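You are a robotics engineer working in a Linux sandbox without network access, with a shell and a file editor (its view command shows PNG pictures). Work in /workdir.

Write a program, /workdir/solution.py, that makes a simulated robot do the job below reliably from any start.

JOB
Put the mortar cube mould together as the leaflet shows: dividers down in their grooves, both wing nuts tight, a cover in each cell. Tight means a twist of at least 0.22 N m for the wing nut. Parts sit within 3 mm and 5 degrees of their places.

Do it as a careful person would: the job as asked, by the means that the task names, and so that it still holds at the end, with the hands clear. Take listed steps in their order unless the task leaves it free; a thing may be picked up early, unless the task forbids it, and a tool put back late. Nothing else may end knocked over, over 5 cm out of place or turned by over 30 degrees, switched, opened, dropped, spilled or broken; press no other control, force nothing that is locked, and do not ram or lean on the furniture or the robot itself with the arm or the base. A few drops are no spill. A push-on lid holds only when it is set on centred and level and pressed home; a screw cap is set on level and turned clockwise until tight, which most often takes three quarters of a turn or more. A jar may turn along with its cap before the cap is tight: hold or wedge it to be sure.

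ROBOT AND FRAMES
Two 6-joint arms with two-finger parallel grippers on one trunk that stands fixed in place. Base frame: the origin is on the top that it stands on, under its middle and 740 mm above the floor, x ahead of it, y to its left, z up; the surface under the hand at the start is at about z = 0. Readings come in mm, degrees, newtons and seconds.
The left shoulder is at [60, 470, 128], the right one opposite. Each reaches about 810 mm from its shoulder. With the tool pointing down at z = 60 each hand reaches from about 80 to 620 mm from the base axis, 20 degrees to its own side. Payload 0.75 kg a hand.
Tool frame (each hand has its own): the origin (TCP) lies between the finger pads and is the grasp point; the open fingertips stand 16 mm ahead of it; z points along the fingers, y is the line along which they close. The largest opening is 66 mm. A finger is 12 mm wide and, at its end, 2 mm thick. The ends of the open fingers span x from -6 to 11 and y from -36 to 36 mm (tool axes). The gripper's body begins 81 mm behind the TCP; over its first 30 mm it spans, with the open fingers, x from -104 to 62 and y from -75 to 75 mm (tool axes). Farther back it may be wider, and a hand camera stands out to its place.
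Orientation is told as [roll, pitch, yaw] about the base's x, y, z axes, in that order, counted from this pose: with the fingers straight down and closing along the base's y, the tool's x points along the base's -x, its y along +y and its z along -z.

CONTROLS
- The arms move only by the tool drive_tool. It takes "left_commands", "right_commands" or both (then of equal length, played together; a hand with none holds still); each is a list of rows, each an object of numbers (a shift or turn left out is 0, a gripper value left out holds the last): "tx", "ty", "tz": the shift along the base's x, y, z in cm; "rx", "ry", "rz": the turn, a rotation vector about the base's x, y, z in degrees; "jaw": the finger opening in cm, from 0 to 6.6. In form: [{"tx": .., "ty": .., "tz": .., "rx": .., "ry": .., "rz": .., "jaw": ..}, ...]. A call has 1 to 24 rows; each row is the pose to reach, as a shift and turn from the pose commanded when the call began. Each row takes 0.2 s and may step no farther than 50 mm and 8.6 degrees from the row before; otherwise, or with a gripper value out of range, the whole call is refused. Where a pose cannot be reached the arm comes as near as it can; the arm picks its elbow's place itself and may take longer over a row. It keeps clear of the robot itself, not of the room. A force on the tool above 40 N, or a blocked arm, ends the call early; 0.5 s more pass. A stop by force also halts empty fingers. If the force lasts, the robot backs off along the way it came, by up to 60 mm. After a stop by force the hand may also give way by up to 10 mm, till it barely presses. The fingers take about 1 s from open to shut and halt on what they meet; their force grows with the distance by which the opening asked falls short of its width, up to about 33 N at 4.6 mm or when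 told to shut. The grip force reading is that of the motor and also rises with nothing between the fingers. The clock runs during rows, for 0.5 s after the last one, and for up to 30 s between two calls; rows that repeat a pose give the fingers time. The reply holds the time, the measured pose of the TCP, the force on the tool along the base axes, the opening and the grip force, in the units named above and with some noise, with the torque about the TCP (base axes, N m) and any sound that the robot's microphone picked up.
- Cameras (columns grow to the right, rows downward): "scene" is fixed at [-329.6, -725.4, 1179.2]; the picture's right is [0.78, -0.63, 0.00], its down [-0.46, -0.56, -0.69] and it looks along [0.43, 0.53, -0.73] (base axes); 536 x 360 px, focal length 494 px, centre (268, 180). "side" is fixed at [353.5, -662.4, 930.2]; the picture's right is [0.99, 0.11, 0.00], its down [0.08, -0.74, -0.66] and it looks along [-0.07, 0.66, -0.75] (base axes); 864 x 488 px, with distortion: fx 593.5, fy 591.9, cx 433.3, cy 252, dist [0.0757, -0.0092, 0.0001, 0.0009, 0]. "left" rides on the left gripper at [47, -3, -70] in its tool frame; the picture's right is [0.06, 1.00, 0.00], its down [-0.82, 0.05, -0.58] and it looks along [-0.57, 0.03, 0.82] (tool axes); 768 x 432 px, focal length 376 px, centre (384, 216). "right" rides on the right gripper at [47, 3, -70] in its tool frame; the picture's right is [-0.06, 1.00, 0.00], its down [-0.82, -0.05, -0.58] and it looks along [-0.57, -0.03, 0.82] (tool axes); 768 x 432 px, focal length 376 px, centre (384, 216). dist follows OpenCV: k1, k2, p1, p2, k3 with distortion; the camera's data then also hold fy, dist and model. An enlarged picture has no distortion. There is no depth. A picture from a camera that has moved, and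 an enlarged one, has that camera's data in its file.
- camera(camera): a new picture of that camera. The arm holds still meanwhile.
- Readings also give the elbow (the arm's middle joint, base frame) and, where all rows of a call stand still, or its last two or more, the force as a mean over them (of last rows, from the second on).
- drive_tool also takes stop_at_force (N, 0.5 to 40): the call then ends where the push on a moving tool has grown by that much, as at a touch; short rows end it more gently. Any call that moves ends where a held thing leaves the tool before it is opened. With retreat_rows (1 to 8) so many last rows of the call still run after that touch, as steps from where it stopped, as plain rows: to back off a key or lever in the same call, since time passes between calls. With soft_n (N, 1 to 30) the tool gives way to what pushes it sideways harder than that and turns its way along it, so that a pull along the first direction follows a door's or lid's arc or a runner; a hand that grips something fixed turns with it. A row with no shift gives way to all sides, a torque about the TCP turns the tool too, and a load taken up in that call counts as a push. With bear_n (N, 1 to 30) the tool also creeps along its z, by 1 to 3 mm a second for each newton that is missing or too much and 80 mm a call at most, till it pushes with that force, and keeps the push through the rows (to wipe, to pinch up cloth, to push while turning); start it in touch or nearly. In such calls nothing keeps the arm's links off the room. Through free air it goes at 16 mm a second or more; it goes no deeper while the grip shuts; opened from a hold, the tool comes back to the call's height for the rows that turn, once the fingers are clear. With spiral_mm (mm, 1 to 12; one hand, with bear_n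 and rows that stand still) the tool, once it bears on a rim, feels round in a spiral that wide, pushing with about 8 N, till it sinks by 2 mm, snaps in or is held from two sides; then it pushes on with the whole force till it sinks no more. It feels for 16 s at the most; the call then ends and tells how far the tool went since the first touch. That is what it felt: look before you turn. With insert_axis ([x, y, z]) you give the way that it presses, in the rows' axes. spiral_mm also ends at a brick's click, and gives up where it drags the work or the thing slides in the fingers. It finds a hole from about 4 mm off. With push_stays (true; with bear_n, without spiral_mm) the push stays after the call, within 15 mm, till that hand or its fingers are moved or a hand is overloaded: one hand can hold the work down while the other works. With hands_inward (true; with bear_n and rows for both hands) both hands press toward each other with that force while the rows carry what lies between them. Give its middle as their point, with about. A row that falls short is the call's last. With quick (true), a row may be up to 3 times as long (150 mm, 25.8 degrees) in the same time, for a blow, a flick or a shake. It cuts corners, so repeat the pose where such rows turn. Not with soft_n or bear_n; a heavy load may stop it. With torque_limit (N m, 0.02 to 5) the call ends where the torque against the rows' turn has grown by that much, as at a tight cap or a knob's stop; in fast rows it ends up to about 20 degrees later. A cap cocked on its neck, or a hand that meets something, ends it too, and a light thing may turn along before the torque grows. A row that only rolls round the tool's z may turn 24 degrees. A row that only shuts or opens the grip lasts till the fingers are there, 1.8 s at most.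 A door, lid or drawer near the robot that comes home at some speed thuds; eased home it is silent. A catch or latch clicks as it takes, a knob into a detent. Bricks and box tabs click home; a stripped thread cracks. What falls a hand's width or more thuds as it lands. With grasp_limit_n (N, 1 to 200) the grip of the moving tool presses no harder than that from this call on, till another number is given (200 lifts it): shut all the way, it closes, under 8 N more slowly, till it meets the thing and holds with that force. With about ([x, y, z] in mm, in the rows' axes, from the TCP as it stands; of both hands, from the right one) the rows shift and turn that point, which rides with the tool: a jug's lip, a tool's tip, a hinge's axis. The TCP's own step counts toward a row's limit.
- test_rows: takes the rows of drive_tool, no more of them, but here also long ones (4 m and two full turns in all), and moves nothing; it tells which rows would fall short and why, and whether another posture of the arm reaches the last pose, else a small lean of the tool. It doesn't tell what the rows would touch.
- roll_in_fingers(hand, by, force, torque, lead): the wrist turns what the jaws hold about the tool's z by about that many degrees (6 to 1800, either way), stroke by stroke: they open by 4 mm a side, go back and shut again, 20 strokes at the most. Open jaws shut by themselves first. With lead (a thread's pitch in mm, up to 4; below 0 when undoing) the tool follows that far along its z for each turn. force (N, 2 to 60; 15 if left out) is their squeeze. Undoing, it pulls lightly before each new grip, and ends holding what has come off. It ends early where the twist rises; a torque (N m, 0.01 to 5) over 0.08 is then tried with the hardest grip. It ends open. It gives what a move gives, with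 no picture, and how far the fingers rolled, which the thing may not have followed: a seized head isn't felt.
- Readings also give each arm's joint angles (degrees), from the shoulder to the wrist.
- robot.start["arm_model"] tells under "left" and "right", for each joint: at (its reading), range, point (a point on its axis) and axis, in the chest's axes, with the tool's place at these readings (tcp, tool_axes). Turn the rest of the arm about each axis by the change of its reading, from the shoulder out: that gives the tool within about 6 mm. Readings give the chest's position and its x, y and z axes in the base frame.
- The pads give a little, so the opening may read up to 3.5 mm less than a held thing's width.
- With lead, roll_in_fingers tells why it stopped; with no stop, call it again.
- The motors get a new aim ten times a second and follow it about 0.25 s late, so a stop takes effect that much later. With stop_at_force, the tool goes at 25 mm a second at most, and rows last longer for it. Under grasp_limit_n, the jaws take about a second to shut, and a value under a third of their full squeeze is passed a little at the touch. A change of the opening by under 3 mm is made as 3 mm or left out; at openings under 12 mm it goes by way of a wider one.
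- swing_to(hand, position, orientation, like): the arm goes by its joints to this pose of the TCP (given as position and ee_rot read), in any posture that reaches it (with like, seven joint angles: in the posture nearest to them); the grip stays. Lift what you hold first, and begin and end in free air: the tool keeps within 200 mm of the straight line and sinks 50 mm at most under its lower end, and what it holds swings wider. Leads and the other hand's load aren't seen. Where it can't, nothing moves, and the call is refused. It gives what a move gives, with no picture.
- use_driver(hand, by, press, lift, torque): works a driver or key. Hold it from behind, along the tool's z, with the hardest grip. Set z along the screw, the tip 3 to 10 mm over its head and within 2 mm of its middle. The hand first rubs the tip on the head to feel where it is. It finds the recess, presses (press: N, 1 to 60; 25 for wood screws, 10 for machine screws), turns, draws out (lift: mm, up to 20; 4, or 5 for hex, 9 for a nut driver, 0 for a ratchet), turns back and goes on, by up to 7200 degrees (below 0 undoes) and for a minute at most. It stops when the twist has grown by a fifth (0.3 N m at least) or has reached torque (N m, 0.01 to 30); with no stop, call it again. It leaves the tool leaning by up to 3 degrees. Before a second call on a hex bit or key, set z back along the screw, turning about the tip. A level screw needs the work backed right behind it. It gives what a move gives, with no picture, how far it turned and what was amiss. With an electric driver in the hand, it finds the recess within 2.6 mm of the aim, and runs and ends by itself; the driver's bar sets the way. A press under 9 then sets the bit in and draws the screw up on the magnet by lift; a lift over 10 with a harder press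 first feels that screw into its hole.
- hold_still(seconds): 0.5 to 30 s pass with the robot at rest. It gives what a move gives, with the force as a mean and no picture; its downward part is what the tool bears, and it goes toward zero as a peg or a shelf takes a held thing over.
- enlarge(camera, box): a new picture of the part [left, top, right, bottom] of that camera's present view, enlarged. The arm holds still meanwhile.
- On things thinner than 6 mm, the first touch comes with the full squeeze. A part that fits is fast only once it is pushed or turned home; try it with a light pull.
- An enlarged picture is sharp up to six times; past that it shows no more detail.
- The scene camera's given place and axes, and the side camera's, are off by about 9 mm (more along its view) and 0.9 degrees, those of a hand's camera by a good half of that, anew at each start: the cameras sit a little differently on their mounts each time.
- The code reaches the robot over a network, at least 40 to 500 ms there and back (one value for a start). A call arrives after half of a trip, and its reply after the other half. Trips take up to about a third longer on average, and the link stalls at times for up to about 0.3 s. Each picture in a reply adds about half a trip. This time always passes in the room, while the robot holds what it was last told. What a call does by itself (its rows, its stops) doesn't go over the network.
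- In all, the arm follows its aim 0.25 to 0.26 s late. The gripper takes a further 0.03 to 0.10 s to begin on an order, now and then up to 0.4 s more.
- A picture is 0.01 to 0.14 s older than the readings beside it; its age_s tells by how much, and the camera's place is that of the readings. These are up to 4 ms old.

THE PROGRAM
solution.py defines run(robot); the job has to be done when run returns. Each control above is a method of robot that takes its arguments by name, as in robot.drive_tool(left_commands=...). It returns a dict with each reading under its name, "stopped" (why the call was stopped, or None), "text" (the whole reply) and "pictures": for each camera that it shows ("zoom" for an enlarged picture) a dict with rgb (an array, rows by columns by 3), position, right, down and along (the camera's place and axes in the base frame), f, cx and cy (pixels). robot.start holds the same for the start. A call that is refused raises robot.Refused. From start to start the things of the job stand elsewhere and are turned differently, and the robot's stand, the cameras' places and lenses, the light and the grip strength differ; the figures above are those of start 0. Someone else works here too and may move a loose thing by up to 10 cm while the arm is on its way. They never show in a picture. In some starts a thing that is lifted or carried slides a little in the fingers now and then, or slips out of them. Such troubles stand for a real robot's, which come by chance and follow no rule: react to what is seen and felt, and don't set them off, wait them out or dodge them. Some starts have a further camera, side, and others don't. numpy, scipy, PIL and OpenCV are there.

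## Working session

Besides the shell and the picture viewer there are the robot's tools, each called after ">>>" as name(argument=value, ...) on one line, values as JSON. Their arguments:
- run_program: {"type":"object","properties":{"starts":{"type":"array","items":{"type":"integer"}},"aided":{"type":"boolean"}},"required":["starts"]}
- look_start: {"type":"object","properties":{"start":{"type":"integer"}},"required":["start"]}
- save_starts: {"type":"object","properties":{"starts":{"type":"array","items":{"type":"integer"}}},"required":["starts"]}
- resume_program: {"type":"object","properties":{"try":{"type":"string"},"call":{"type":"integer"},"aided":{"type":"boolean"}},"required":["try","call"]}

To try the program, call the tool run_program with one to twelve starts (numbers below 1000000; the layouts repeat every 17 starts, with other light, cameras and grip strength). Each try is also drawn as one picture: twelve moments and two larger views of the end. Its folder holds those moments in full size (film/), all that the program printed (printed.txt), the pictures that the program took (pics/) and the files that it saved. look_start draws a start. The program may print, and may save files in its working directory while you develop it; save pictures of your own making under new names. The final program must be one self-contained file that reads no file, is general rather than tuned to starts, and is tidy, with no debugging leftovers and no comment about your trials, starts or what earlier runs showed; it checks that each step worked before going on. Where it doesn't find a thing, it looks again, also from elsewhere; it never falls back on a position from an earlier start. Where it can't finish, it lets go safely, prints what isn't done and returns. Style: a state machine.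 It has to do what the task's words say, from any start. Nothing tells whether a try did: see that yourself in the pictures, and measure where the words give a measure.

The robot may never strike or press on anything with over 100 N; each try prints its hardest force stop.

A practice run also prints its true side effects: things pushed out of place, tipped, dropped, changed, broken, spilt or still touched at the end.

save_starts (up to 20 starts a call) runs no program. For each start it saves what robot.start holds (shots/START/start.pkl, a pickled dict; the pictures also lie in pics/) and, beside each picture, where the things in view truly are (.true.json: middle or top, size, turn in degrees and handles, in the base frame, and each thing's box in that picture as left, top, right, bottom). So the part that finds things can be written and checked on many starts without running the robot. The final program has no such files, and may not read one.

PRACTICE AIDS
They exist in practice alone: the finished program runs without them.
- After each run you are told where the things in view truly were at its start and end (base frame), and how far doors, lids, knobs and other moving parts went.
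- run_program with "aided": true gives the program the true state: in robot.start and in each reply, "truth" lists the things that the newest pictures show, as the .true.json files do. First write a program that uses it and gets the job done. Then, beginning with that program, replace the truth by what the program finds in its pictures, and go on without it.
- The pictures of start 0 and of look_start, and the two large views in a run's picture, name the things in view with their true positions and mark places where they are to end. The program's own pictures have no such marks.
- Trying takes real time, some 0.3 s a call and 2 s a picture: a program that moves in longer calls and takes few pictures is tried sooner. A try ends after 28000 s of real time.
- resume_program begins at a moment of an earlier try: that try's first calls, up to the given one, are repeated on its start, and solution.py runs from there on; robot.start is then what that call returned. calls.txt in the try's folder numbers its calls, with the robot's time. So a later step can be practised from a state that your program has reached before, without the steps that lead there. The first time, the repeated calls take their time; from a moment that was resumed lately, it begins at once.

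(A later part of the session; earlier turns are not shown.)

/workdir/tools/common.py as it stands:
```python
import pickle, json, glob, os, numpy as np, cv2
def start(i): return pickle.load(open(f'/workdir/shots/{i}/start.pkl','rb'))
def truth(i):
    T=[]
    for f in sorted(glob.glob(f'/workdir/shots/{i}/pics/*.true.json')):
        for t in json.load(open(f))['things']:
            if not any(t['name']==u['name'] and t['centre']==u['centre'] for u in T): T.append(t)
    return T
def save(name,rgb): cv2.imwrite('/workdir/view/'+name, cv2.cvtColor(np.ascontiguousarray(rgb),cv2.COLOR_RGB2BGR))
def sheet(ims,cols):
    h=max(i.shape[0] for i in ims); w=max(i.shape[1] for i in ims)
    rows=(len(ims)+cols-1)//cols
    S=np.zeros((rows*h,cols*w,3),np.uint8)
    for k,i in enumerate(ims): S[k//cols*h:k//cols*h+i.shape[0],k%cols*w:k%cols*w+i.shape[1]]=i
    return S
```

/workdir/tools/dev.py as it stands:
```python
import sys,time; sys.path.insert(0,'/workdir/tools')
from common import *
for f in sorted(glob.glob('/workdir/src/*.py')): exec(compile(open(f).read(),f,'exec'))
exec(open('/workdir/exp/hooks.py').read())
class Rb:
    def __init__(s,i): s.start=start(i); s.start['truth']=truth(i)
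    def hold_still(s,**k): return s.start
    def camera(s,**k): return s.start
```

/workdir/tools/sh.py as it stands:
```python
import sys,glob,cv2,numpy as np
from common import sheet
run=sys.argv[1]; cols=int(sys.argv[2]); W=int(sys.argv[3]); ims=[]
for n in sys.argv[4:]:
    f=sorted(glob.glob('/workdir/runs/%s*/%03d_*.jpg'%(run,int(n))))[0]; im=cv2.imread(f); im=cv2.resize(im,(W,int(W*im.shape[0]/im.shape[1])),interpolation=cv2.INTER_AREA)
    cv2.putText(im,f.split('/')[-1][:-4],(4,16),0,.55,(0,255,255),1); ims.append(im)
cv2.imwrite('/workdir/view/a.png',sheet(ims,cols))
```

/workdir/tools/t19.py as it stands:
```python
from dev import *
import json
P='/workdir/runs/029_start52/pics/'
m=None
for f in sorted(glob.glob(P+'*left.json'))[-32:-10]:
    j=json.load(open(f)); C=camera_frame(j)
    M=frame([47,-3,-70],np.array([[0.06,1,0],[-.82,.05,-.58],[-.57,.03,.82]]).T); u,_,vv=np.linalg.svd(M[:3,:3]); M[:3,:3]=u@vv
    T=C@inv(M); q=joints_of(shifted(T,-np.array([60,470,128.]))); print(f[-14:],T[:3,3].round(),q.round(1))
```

```bash
cd /workdir/runs && awk '$2>195 && $2<246' 030_start52/log.txt | cut -c1-200;  echo; awk '$2>765 && $2<822' 030_start55/log.txt | cut -c1-250; awk '$2>1140 && $2<1175' 030_start55/log.txt | cut -c1-250
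```

```text
 123  197.5   look#29 x1 l hand [-0.4 -0.2 0.8 -0.1 -0.0 0.0] sup [0.86 5399.84] 0.5s | wall [0.5 -0.3 0.2 0.3 0.0 0.1] sup [0.87 1262.11] gap 29.6 truth [400.0, 122.0, 39.0] yaw -85.0 tilt 0 (me [392
 123  197.5   takes True [ 0.5 -0.3  0.2  0.3  0.   0.1]
 123  197.5 ** a wall is in place
 125  197.5   plan wall left at [503 -22 0] -> seat [329 101 14] tilt 31/30 q3 55/114 cost 4.6 early 0 0.0s
 125  197.5 REACH
 128  207.5   look#30 x1 l hand [-0.4 1.6 -0.5 -0.1 0.3 0.1] sup [0.91 932.37] 0.2s | wall [-0.3 -0.5 0.0 0.0 0.0 -0.0] sup [0.91 407.49] gap 29.6 truth [511.0, -5.0, 25.0] yaw 92.0 tilt 0 (me [503 -2
 128  207.5 GRASP
 136  221.8 CARRY
 138  221.8   look#32 x1 l hand [1.2 -1.1 -0.8 -0.3 0.1 -0.2] sup [0.90 2284.10] 0.3s | wall [2.0 -0.5 1.9 0.9 0.7 0.4] sup [0.92 700.87] gap 13.8 truth [514.0, -5.0, 57.0] yaw 96.0 tilt 9 (me [506 -2
 139  221.8   plan wall left at [510 -22 33] -> seat [329 101 14] tilt 36/31 q3 63/114 cost 1.3 early 0 0.0s
 140  224.5 STOP drive_tool stopped in row 4 (left hand): the force on the tool passed its limit at 40 N (the readings are from after the stop); the commanded pose is now the measured one
 140  224.5 ** carry: the left hand was stopped: stopped in row 4 (left hand): the force on the tool passed its limit at 40 N (the readings are from after the stop); the commanded pose is now the meas
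 140  224.5 RECOVER
 142  227.2 CARRY
 144  227.2   look#34 x1 l hand [-0.4 0.2 -0.1 -0.0 0.1 0.1] sup [0.89 2513.90] 0.3s | wall [0.1 -0.1 -0.1 0.0 0.0 -0.1] sup [0.93 706.11] gap 13.6 truth [506.0, 1.0, 58.0] yaw 95.0 tilt 8 (me [497 -1
 145  227.2   plan wall left at [500 -15 34] -> seat [329 101 14] tilt 33/31 q3 63/115 cost 1.3 early 0 0.0s
 146  229.9 STOP drive_tool stopped in row 4 (left hand): the force on the tool passed its limit at 40 N (the readings are from after the stop); the commanded pose is now the measured one
 146  229.9 ** carry: the left hand was stopped: stopped in row 4 (left hand): the force on the tool passed its limit at 40 N (the readings are from after the stop); the commanded pose is now the meas
 146  229.9 RECOVER
 148  232.6 CARRY
 150  232.6   look#36 x1 l hand [-0.5 -0.1 1.1 0.3 -0.1 0.1] sup [0.88 2608.79] 0.4s | wall [0.7 -0.0 -0.8 -0.3 0.1 -0.1] sup [0.89 699.69] gap 13.6 truth [497.0, 8.0, 61.0] yaw 95.0 tilt 7 (me [489 -
 151  232.6   plan wall left at [491 -8 37] -> seat [329 101 14] tilt 30/31 q3 63/114 cost 1.3 early 0 0.0s
 152  235.4 STOP drive_tool stopped in row 5 (left hand): the force on the tool passed its limit at 40 N (the readings are from after the stop); the commanded pose is now the measured one
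 152  235.4 ** carry: the left hand was stopped: stopped in row 5 (left hand): the force on the tool passed its limit at 40 N (the readings are from after the stop); the commanded pose is now the meas
 152  235.4 RECOVER
 154  238.1 CARRY
 156  238.1   look#38 x1 l hand [0.8 0.9 -0.1 0.0 -0.2 0.1] sup [0.90 2788.10] 0.3s | wall [-0.3 -0.0 0.3 0.1 -0.1 -0.0] sup [0.93 704.52] gap 13.6 truth [487.0, 16.0, 67.0] yaw 94.0 tilt 7 (me [479 -
 157  238.1   plan wall left at [481 2 42] -> seat [329 101 14] tilt 28/31 q3 63/114 cost 1.3 early 0 0.0s

 545  766.2   look#188 x1 r hand [-0.7 -0.1 0.7 -0.1 0.2 -0.0] sup [0.78 998.32] 0.2s
 545  766.2   discover 0.7s [('wing nut', '[424 -127 9]')] missing [] 
 547  766.2   plan wing nut right at [424 -127 9] -> seat [357 -12 97] tilt 40/50 q3 110/83 cost 4.3 early 0 0.1s
 547  766.2 REACH
 549  772.2   look#189 x3 r hand [-3.4 0.4 2.5 0.5 0.4 -0.1] sup [0.51 371.93] 0.3s | wing nut [0.0 0.0 0.0 0.0 0.0 0.0] sup [0.35 248.86] gap 57.7 truth [398.0, -116.0, 9.0] yaw -90.0 tilt 90 (me [412 -128 9] -86)
 549  772.2    LOST wing nut [424 -127 9] [0.35 248.86]
 549  772.2   discover 0.7s [] missing ['wing nut'] 
 549  772.2 ** reach: the wing nut is not where it was
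 549  772.2 RECOVER
 551  775.7 SEEK
 554  780.4   look#190 x1 r hand [2.5 2.0 -0.1 -0.1 -0.4 -0.3] sup [0.78 1125.32] 0.2s
 554  780.4   discover 0.7s [('wing nut', '[424 -124 9]')] missing [] 
 556  780.4   plan wing nut right at [424 -124 9] -> seat [357 -12 97] tilt 40/50 q3 111/83 cost 4.3 early 0 0.1s
 556  780.4 REACH
 558  786.3   look#191 x3 r hand [-1.8 -2.0 -1.2 0.6 0.2 -0.4] sup [0.48 401.74] 0.3s | wing nut [-0.6 3.2 0.0 0.0 0.0 -8.0] sup [0.22 255.51] gap 57.7 truth [398.0, -116.0, 9.0] yaw -90.0 tilt 90 (me [415 -125 9] -90)
 558  786.3 ** reach: the wing nut has moved a little
 558  786.3 RECOVER
 562  789.0   plan wing nut right at [427 -125 9] -> seat [357 -12 97] tilt 40/50 q3 107/83 cost 4.5 early 0 0.1s
 562  789.0 REACH
 564  791.1   look#192 x3 r hand [-0.8 0.9 0.3 0.3 0.1 -0.2] sup [0.62 355.96] 0.3s | wing nut [-0.5 0.5 0.0 0.0 0.0 -0.4] sup [0.54 248.87] gap 57.7 truth [398.0, -116.0, 9.0] yaw -90.0 tilt 90 (me [416 -125 9] -90)
 564  791.1 GRASP
 572  805.3 CARRY
 574  805.3   look#194 x3 r hand [-0.0 0.0 0.0 -0.0 0.0 -0.0] sup [0.91 241.89] 0.5s | wing nut [1.3 0.4 -1.1 12.0 0.0 -12.7] sup [0.91 226.76] gap 42.0 truth [399.0, -118.0, 31.0] yaw -88.0 tilt 90 (me [416 -126 33] -88)
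 575  805.3   plan wing nut right at [428 -126 33] -> seat [357 -12 97] tilt 43/50 q3 96/85 cost 2.4 early 0 0.0s
 576  810.6 STOP drive_tool stopped in row 15 (right hand): the held thing left the tool; the commanded pose is now the measured one
 576  810.6    text ['heard: thud']
 576  810.6 ** carry: the right hand was stopped: stopped in row 15 (right hand): the held thing left the tool; the commanded pose is now the measured one
 576  810.6 RECOVER
 579  814.5 SEEK
 582  819.0   look#195 x1 r hand [2.2 0.9 2.1 -0.4 -1.1 -0.2] sup [0.79 2433.62] 0.3s
 582  819.0   discover 0.7s [('wing nut', '[332 -219 9]')] missing [] 
 584  819.0   plan wing nut right at [332 -219 9] -> seat [357 -12 97] tilt 40/50 q3 73/82 cost 6.4 early 0 0.1s
 584  819.0 REACH
 725 1143.2   roll r tilt 7 -132->87 of 88 twist 0.04 turned 0 False
 727 1146.2 TIGHTEN
 730 1155.2   look#219 x1 r hand [-0.1 -0.3 0.0 0.0 0.1 0.0] sup [0.82 1720.90] 0.3s | wing nut [0.3 -0.1 0.0 0.0 0.0 -2.0] sup [0.92 231.53] gap 29.0 truth [342.0, -1.0, 108.0] yaw -156.0 tilt 0 (me [358 -11 108] 24)
 734 1162.3 ** tighten: the fingers came down on a wing
 734 1162.3 RECOVER
 737 1167.0 TIGHTEN
 739 1168.7   look#220 x1 r hand [0.3 0.3 -0.1 -0.0 -0.1 0.1] sup [0.83 1874.87] 0.3s | wing nut [0.2 -0.1 -0.1 0.0 0.0 0.0] sup [0.94 233.46] gap 29.0 truth [342.0, -1.0, 108.0] yaw -156.0 tilt 0 (me [357 -11 108] 24)
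```

```bash
cd /workdir/tools && python sh.py 030_start52 3 620 31 32 34 36 38 40; sed -i 's#029_start52/pics#030_start52/pics#; s#\[-32:-10\]#[16:28]#' t19.py; python t19.py
```

```text
1020_left.json [368. 115. 111.] [-50.5  22.3  81.6   3.7  73.4 124.1]
1023_left.json [367. 116.  95.] [-50.4  23.2  83.6   3.2  70.7 124.4]
1026_left.json [367. 115.  93.] [-50.4  23.2  83.8   3.2  70.3 124.3]
1031_left.json [367. 115. 136.] [-50.4  21.1  78.7   3.1  77.4 124.6]
1036_left.json [213. 276.  82.] [-53.4 -14.5 135.    2.5  57.9   1.3]
/103_left.json [525. 372.  88.] [-12.6  24.7  82.4   2.   70.3 162.6]
1043_left.json [210. 275.  61.] [-54.3 -11.9 137.2   2.8  53.2   1.9]
1047_left.json [367. 172. 133.] [-45.5  13.8  90.2   3.   74.1   9.9]
1051_left.json [367. 170. 129.] [-45.8  14.6  90.    3.2  73.9   9. ]
1057_left.json [365. 170. 111.] [-45.8  15.4  92.1   3.1  71.1   9.3]
1060_left.json [367. 171.  95.] [-45.5  16.4  93.8   2.8  68.3   9.7]
1063_left.json [367. 170.  94.] [-45.9  16.4  94.2   3.5  67.7   9.2]
```

View /workdir/view/a.png

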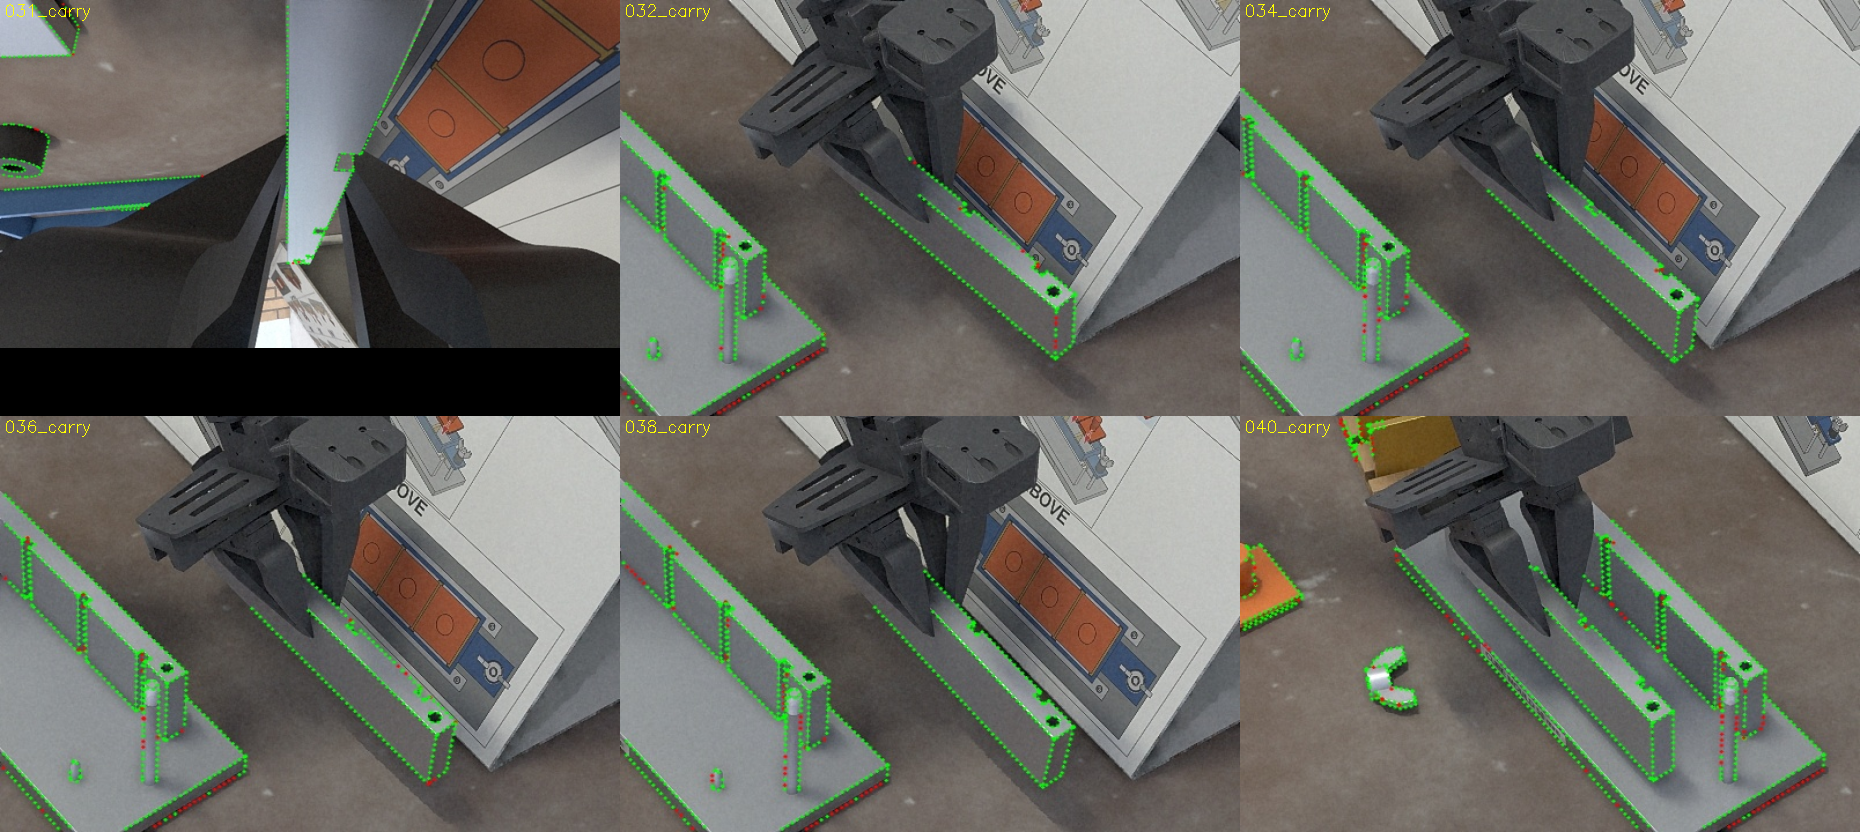

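```bash
cd /workdir; ls; wc -l src/*.py; cat mk.sh
```

```text
backup
exp
mk.sh
pics
runs
shots
solution.py
src
start0
tools
view
  230 src/a_geometry.py
  183 src/b_parts.py
  292 src/c_vision.py
  129 src/c_vision_find.py
  309 src/d_arm.py
  309 src/e_bench.py
  205 src/g_plan.py
   96 src/h_wrench.py
  340 src/i_job.py
 2093 total
#!/bin/bash
# mk.sh [experiment]: builds solution.py
cd /workdir
if [ -z "$1" ]; then cat src/*.py > solution.py; else cat src/*.py exp/hooks.py $(for e in "$@"; do echo exp/$e.py; done) > solution.py; fi
python -m py_compile solution.py && rm -rf __pycache__
```

```bash
cd /workdir; cat src/a_geometry.py src/b_parts.py
```

```text
import copy
import itertools
import re
from enum import Enum, auto

import cv2
import numpy as np
from scipy import ndimage
from scipy.spatial import ConvexHull
from scipy.spatial.transform import Rotation

# ---------------------------------------------------------------- geometry

X, Y, Z = np.eye(3)
DOWN = np.diag([-1.0, 1.0, -1.0])
norm, inv = np.linalg.norm, np.linalg.inv


def unit(v):
    return v / np.maximum(norm(v, axis=-1, keepdims=True), 1e-12)


def turn(vector):
    """Rotation matrix of a rotation vector in degrees."""
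    return cv2.Rodrigues(np.radians(np.asarray(vector, float)))[0]


def turn_of(R):
    """Rotation vector in degrees of a rotation matrix."""
    return Rotation.from_matrix(R[:3, :3]).as_rotvec(degrees=True)


def spin(axis, degrees):
    """Rotation matrices about a unit axis, for one angle or an array of them."""
    x, y, z = axis
    a, K = np.radians(np.asarray(degrees, float))[..., None, None], np.array([[0, -z, y], [z, 0, -x], [-y, x, 0]])
    return np.eye(3) + np.sin(a) * K + (1 - np.cos(a)) * (K @ K)


def frame(p=(0, 0, 0), R=np.eye(3)):
    T = np.zeros(np.broadcast_shapes(np.shape(p)[:-1], R.shape[:-2]) + (4, 4))
    T[..., :3, :3], T[..., :3, 3], T[..., 3, 3] = R, p, 1
    return T


def flat(x, y, yaw, z=0.0):
    return frame((x, y, z), spin(Z, yaw))


def carry(T, points):
    return np.asarray(points, float) @ T[:3, :3].T + T[:3, 3]


def nudge(T, step):
    """T shifted and turned (mm, degrees) in its own axes."""
    return T @ frame(step[:3], turn(step[3:]))


def step_between(A, B):
    D = inv(A) @ B
    return np.r_[D[:3, 3], turn_of(D)]


def shifted(T, v):
    return frame(T[..., :3, 3] + v, T[..., :3, :3])


def yaw_of(T):
    return np.degrees(np.arctan2(T[1, 0], T[0, 0]))


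def angle(a, b):
    return np.degrees(np.arccos(np.clip(unit(a) @ unit(b), -1, 1)))


def wrap(a, period=360):
    return (a + period / 2) % period - period / 2


def corners(low, high):
    return np.array(list(itertools.product(*zip(low, high))), float)


class Solid:
    """A convex body, given by points that span it."""

    def __init__(self, points):
        hull = ConvexHull(points)
        self.points = hull.points[hull.vertices]
        self.triangles = hull.points[hull.simplices]
        self.planes = np.unique(hull.equations.round(5), axis=0)
        self.middle = (self.points.min(0) + self.points.max(0)) / 2
        self.radius = norm(self.points - self.middle, axis=1).max()

    def hides(self, points, eye):
        """Which of the points the body hides from the eye."""
        ray = points - eye
        to_middle = self.middle - eye
        t = np.clip(ray @ to_middle / np.einsum("ij,ij->i", ray, ray), 0, 1)
        near = norm(ray * t[:, None] - to_middle, axis=1) < self.radius
        if near.any():
            start = self.planes[:, :3] @ eye + self.planes[:, 3]
            slope = ray[near] @ self.planes[:, :3].T
            slope[np.abs(slope) < 1e-9] = 1e-9
            t = -start / slope
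            enter = np.where(slope < 0, t, 0).max(1)
            leave = np.where(slope > 0, t, 1).min(1)
            near[near] = np.maximum(enter, 0) < np.minimum(leave, 1)
        return near

    def distance(self, points):
        return (points @ self.planes[:, :3].T + self.planes[:, 3]).max(-1)

    def skin(self, spacing):
        """Points all over its surface."""
        points = []
        for a, b, c in self.triangles:
            n = int(max(norm(b - a), norm(c - a), norm(c - b)) / spacing) + 1
            u, v = np.triu_indices(n + 1)
            points.append(a + np.outer(u / n, b - a) + np.outer(1 - v / n, c - a))
        points = np.vstack(points)
        return np.vstack([self.points, points[np.unique(np.round(points / spacing), axis=0, return_index=True)[1]]])


class Shape:
    """A rigid part: sampled edges that a camera can see, and convex solids."""

    SPACING = 0.7

    def __init__(self, name, paint, weight=0.0, period=360):
        self.name, self.paint, self.weight, self.period = name, paint, weight, period
        self.runs, self.cones, self.solids = [], [], []

    def _add(self, *columns):
        self.runs.append(np.stack(np.broadcast_arrays(*columns), 1))

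    def edge(self, a, b, n1, n2, hollow=False):
        """A straight edge between two faces with the outward normals n1 and n2."""
        a, b, n1, n2 = (np.asarray(v, float) for v in (a, b, n1, n2))
        length = norm(b - a)
        count = int(length / self.SPACING + 0.618) + 1
        t = (np.arange(count) + 0.5) / count
        for piece in np.array_split(t, int(length / 43.3) + 1):
            self._faces(a + piece[:, None] * (b - a), unit(b - a), n1, n2, hollow)

    def _faces(self, points, tangent, n1, n2, hollow):
        cos = np.sum(n1 * n2, -1, keepdims=True)
        sign = 1 if hollow else -1
        self._add(points, tangent, n1, n2, sign * unit(n2 - cos * n1), sign * unit(n1 - cos * n2))

    def rim(self, x, y, z, r, up=1, bore=False, hollow=False):
        """The circle where a level face meets an upright cylinder or bore."""
        for quarter in np.array_split(np.linspace(0, 2 * np.pi, 64, endpoint=False), 4):
            out = np.c_[np.cos(quarter), np.sin(quarter), 0 * quarter]
            self._faces([x, y, z] + r * out, np.cross(Z, out), Z * up, -out if bore else out, hollow)

    def outline(self, points, normal, depth, skip=(), back=True):
        """Edges of a prism: points go anticlockwise round its face, and it reaches depth behind."""
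        points, normal = np.asarray(points, float), np.asarray(normal, float)
        along = np.roll(points, -1, 0) - points
        out = unit(np.cross(along, normal))
        for k, p in enumerate(points):
            q = p - normal * depth
            if k not in skip:
                self.edge(p, p + along[k], normal, out[k])
                if back:
                    self.edge(q, q + along[k], -normal, out[k])
                if (k - 1) % len(points) not in skip:
                    self.edge(p, q, out[k - 1], out[k], np.cross(along[k - 1], along[k]) @ normal < 0)

    def block(self, low, high):
        self.solids.append(Solid(corners(low, high)))

    def box(self, low, high, **how):
        (x0, y0, z0), (x1, y1, z1) = low, high
        self.outline([(x0, y0, z1), (x1, y0, z1), (x1, y1, z1), (x0, y1, z1)], Z, z1 - z0, **how)
        self.block(low, high)

    def cone(self, x, y, z0, r0, z1, r1, seen=True):
        """An upright cylinder or cone, whose outline depends on the view."""
        if seen:
            self.cones.append((x, y, z0, r0, z1, r1))
        a = np.linspace(0, 2 * np.pi, 12, endpoint=False)
        self.solids.append(Solid(np.vstack([np.c_[x + r * np.cos(a), y + r * np.sin(a), z + 0 * a]
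                                            for z, r in ((z0, r0), (z1, r1))])))

    def finish(self, spacing=6.0):
        self.points = np.vstack([s.points for s in self.solids])
        self.middle = (self.points.min(0) + self.points.max(0)) / 2
        self.radius = norm(self.points - self.middle, axis=1).max()
        self.skin = np.vstack([s.skin(spacing) for s in self.solids])
        self.samples = np.concatenate(self.runs + [np.zeros((0, 6, 3))])
        self.run_of = np.repeat(np.arange(len(self.runs)), [len(r) for r in self.runs])
        return self

    def edges_for(self, eye):
        """Samples (point, tangent, two normals, two ways into the faces) and their run numbers."""
        samples, runs, run = [self.samples], [self.run_of], len(self.runs)
        for x, y, z0, r0, z1, r1 in self.cones:
            dx, dy = eye[0] - x, eye[1] - y
            cos = (r0 + (r1 - r0) * (eye[2] - z0) / (z1 - z0)) / max(np.hypot(dx, dy), 1e-6)
            count = int((z1 - z0) / self.SPACING + 0.618) + 1
            t = ((np.arange(count) + 0.5) / count)[:, None]
            for side in (-1, 1) if abs(cos) < 0.9 else ():
                a = np.arctan2(dy, dx) + side * np.arccos(cos)
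                out = np.array([np.cos(a), np.sin(a), 0])
                low, high = [x, y, z0] + r0 * out, [x, y, z1] + r1 * out
                facing = unit(eye - low) * 0.3
                samples.append(np.stack(np.broadcast_arrays(
                    low + t * (high - low), unit(high - low), out + facing, out - facing, -out, -out), 1))
                runs.append(np.full(count, run))
                run += 1
        return np.concatenate(samples), np.concatenate(runs).astype(int)

    def hides(self, points, eye):
        hidden = np.zeros(len(points), bool)
        ray = points - eye
        t = np.clip(ray @ (self.middle - eye) / np.einsum("ij,ij->i", ray, ray), 0, 1)
        near = np.flatnonzero(norm(eye + ray * t[:, None] - self.middle, axis=1) < self.radius)
        for solid in self.solids:
            if len(near):
                behind = solid.hides(points[near], eye)
                hidden[near[behind]] = True
                near = near[~behind]
        return hidden

    def distance(self, points):
        """How far the nearest of the points is from the shape; below 0 inside it."""
        return min(s.distance(points).min() for s in self.solids)


# ---------------------------------------------------------------- the kit and the gripper (mm, N)

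PLATE_TOP, PIN_TOP, STUD_TOP = 14.0, 27.5, 97.0
STUD_X, PIN_X, PIN_Y = 126.0, 99.0, 32.0
GROOVES, CELLS = (-84.0, -28.0, 28.0, 84.0), (-56.0, 0.0, 56.0)
WALL_TOP = PLATE_TOP + 50
LUG_TOP = WALL_TOP + 6
SPACER_TOP = LUG_TOP + 20
RACK_FLOOR, RACK_SLOTS = 6.0, (-54.0, -18.0, 18.0, 54.0)
PLUG = 6.0
THREAD_TOP, PITCH = 96.7, 1.25


def plate_shape():
    s = Shape("plate", "grey", period=180)
    s.box((-144.6, -54.6, 0), (144.6, 54.6, PLATE_TOP))
    for a in (-1, 1):
        s.cone(a * STUD_X, 0, PLATE_TOP, 3.95, STUD_TOP - 2, 3.95)
        s.cone(a * STUD_X, 0, STUD_TOP - 2, 3.95, STUD_TOP, 3.1, seen=False)
        s.rim(a * STUD_X, 0, STUD_TOP, 3.1)
        for y in (-PIN_Y, PIN_Y):
            s.cone(a * PIN_X, y, PLATE_TOP, 2.85, PIN_TOP - 3.5, 2.85)
            s.cone(a * PIN_X, y, PIN_TOP - 3.5, 2.85, PIN_TOP, 1.2)
            s.rim(a * PIN_X, y, PIN_TOP, 1.2)
            s.rim(a * PIN_X, y, PLATE_TOP, 2.85, hollow=True)
    return s.finish()


def wall_shape():
    """Its grooves are on its -y side."""
    s = Shape("wall", "grey", 3.8)
    half, thick, groove, floor = 108, 6.95, 3.6, -3.05
    face = [(-half, -thick)]
    for x in GROOVES:
        face += [(x - groove, -thick), (x - groove, floor), (x + groove, floor), (x + groove, -thick)]
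    face += [(half, -thick)]
    s.outline([(x, y, 50) for x, y in face + [(half, thick), (-half, thick)]], Z, 50)
    s.block((-half, floor, 0), (half, thick, 50))
    for (x0, _), (x1, _) in zip(face[::4], face[1::4]):
        s.block((x0, -thick, 0), (x1, 0, 50))
    for x in (-PIN_X, PIN_X):
        s.rim(x, 0, 50, 3.5, bore=True)
    return s.finish()


def divider_shape():
    s = Shape("divider", "brass", 1.0, 180)
    s.box((-2.85, -28.35, 0), (2.85, 28.35, 50))
    return s.finish()


def collar_shape():
    s = Shape("collar", "blue", 1.5, 180)
    (x0, y0), (x1, y1), top, lug = (85.6, 29.5), (89.45, 33.4), 19.8, 5.8
    s.outline([(-x1, -y1, top), (x1, -y1, top), (x1, y1, top), (-x1, y1, top)], Z, top)
    s.outline([(-x0, -y0, top), (-x0, y0, top), (x0, y0, top), (x0, -y0, top)], Z, top)
    for a in (-1, 1):
        s.block((-x1, a * y0, 0), (x1, a * y1, top))
        s.block((a * x0, -y1, 0), (a * x1, y1, top))
        s.box((a * x1, -a * 18, 0), (a * 141, a * 18, lug), skip=(3,))
        s.rim(a * STUD_X, 0, lug, 4.8, bore=True)
        s.edge((a * x1, -18, lug), (a * x1, 18, lug), Z, a * X, hollow=True)
    return s.finish()


def spacer_shape():
    s = Shape("spacer", "dark", 0.2, 0)
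    s.cone(0, 0, 0, 11, 20, 11)
    for z, up in ((0, -1), (20, 1)):
        s.rim(0, 0, z, 11, up)
        s.rim(0, 0, z, 4.4, up, bore=True)
    return s.finish()


def nut_shape():
    """Its wings stand out along x."""
    s = Shape("wing nut", "grey", 0.3, 180)
    s.cone(0, 0, 0, 9.05, 12.35, 9.05)
    for z, up in ((0, -1), (12.35, 1)):
        s.rim(0, 0, z, 9.05, up)
        s.rim(0, 0, z, 4.25, up, bore=True)
    for a in (-1, 1):
        wing = np.array([(a * x, -a * 2.1, z) for x, z in
                         ((8.85, 3), (15.1, 5.75), (21.85, 14.5), (21.8, 24), (14.1, 24), (7.5, 12.35))])
        s.outline(wing, -a * Y, 4.2, skip=(5,))
        s.solids.append(Solid(np.vstack([wing, wing * [1, -1, 1]])))
    return s.finish()


def cover_shape():
    s = Shape("cover", "orange", 0.4, 90)
    s.box((-23.3, -23.3, 0), (23.3, 23.3, PLUG))
    s.box((-26.7, -26.7, PLUG), (26.7, 26.7, 9.7))
    s.cone(0, 0, 9.7, 8.5, 21, 8.5)
    s.cone(0, 0, 24, 10.2, 38, 10.2)
    s.cone(0, 0, 21, 8.5, 40, 9.5, seen=False)
    s.rim(0, 0, 9.7, 8.5, hollow=True)
    s.rim(0, 0, 39.3, 9.5)
    return s.finish()


def rack_shape():
    s = Shape("rack", "wood", period=180)
    s.box((-70, -34.9, 0), (70, 34.9, 5.5))
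    ends = [-70] + [x + a * 4 for x in RACK_SLOTS for a in (-1, 1)] + [70]
    for x0, x1 in zip(ends[::2], ends[1::2]):
        s.box((x0, -34.9, 5.5), (x1, 34.9, 15.5), back=False)
    return s.finish()


def finger_shape(side):
    """In the tool's axes, with its pad at y = 0."""
    s = Shape("finger", "dark")
    front, back, heel, tip, knuckle = np.array(
        [(9, 0, 16), (-0.7, 0, 16), (-23.2, 6.1, -45), (9.1, 1.9, 16), (18.4, 21.5, -30)]) * [1, side, 1]
    s.edge(front, back, -side * Y, Z)
    s.edge(back, heel, -side * Y, -X)
    s.edge(tip, tip + 0.8 * (knuckle - tip), X, side * Y + 0.3 * Z)
    rest = np.array([(-0.7, 1.9, 16), (-23.2, 28, -45), (18, 2, -45), (18, 28, -45)]) * [1, side, 1]
    s.solids.append(Solid(np.vstack([front, back, heel, tip, knuckle, rest])))
    s.block((-23, side * 5, -78), (23, side * 43, -37))
    return s.finish()


def palm_shape():
    s = Shape("palm", "dark")
    s.block((-26, -76, -115), (31, 76, -74))
    s.block((-106, -24, -150), (-26, 24, -82))
    s.block((31, -16, -92), (63, 16, -58))
    s.block((-36, -40, -235), (36, 40, -115))
    return s.finish(13)


def leaflet_shape():
    """Its foot runs along y, and it leans back along x."""
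    s = Shape("leaflet", "white")
    up, half = np.array([152, 0, 262.5]), 213.3 * Y
    s.outline([half, -half, up - half, up + half], unit(np.cross(up, Y)), 2, back=False)
    for share in np.arange(0, 1, 0.05):
        low, high = share * up, (share + 0.05) * up
        s.solids.append(Solid([p + side * half for p in (low, high, low + 4 * X, high + 4 * X) for side in (-1, 1)]))
    s.solids.append(Solid([p + side * half for p in (4 * X, 190 * X, 40 * Z + 190 * X, 40 * Z + 25 * X) for side in (-1, 1)]))
    return s.finish(40)


def stand_shape():
    """The robot's post, which leans back, and the feet of its arms."""
    s = Shape("stand", "dark")
    s.cone(0, 0, 0, 55, 100, 45, seen=False)
    s.solids.append(Solid(np.vstack([corners((x - 30, -30, z), (x + 30, 30, z)) for x, z in ((-10, 100), (-220, 850))])))
    for y in (-470, 470):
        s.cone(60, y, 0, 110, 15, 110, seen=False)
        s.cone(60, y, 0, 65, 170, 65, seen=False)
    return s.finish(200)


def limb_shape(length):
    s = Shape("limb", "dark")
    s.block((-45, -45, -40), (45, 45, length + 45))
    return s.finish(200)


def block_shape(low, high):
    s = Shape("block", "dark")
    s.block(low, high)
    return s.finish(500)


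PLATE, WALL, DIVIDER, COLLAR = plate_shape(), wall_shape(), divider_shape(), collar_shape()
SPACER, NUT, COVER, RACK = spacer_shape(), nut_shape(), cover_shape(), rack_shape()
FINGERS, PALM, LIMB = {side: finger_shape(side) for side in (-1, 1)}, palm_shape(), limb_shape(303)
LEAFLET, STAND = leaflet_shape(), stand_shape()
KIT = {PLATE: 1, COLLAR: 1, COVER: 3, RACK: 1, WALL: 2, NUT: 2, SPACER: 2, DIVIDER: 4}
UPRIGHT, LYING = np.eye(4), frame((0, 12, 9), spin(X, 90))
RESTS = {shape: [UPRIGHT] for shape in KIT} | {NUT: [UPRIGHT, LYING]}


def settled(shape, T):
    """The pose that a part takes when it is let go at T on the table, and the rest that it is then in."""
    rest = max(RESTS[shape], key=lambda rest: rest[2, :3] @ T[2, :3])
    level = T @ inv(rest)
    return flat(*level[:2, 3], yaw_of(level)) @ rest, rest
```

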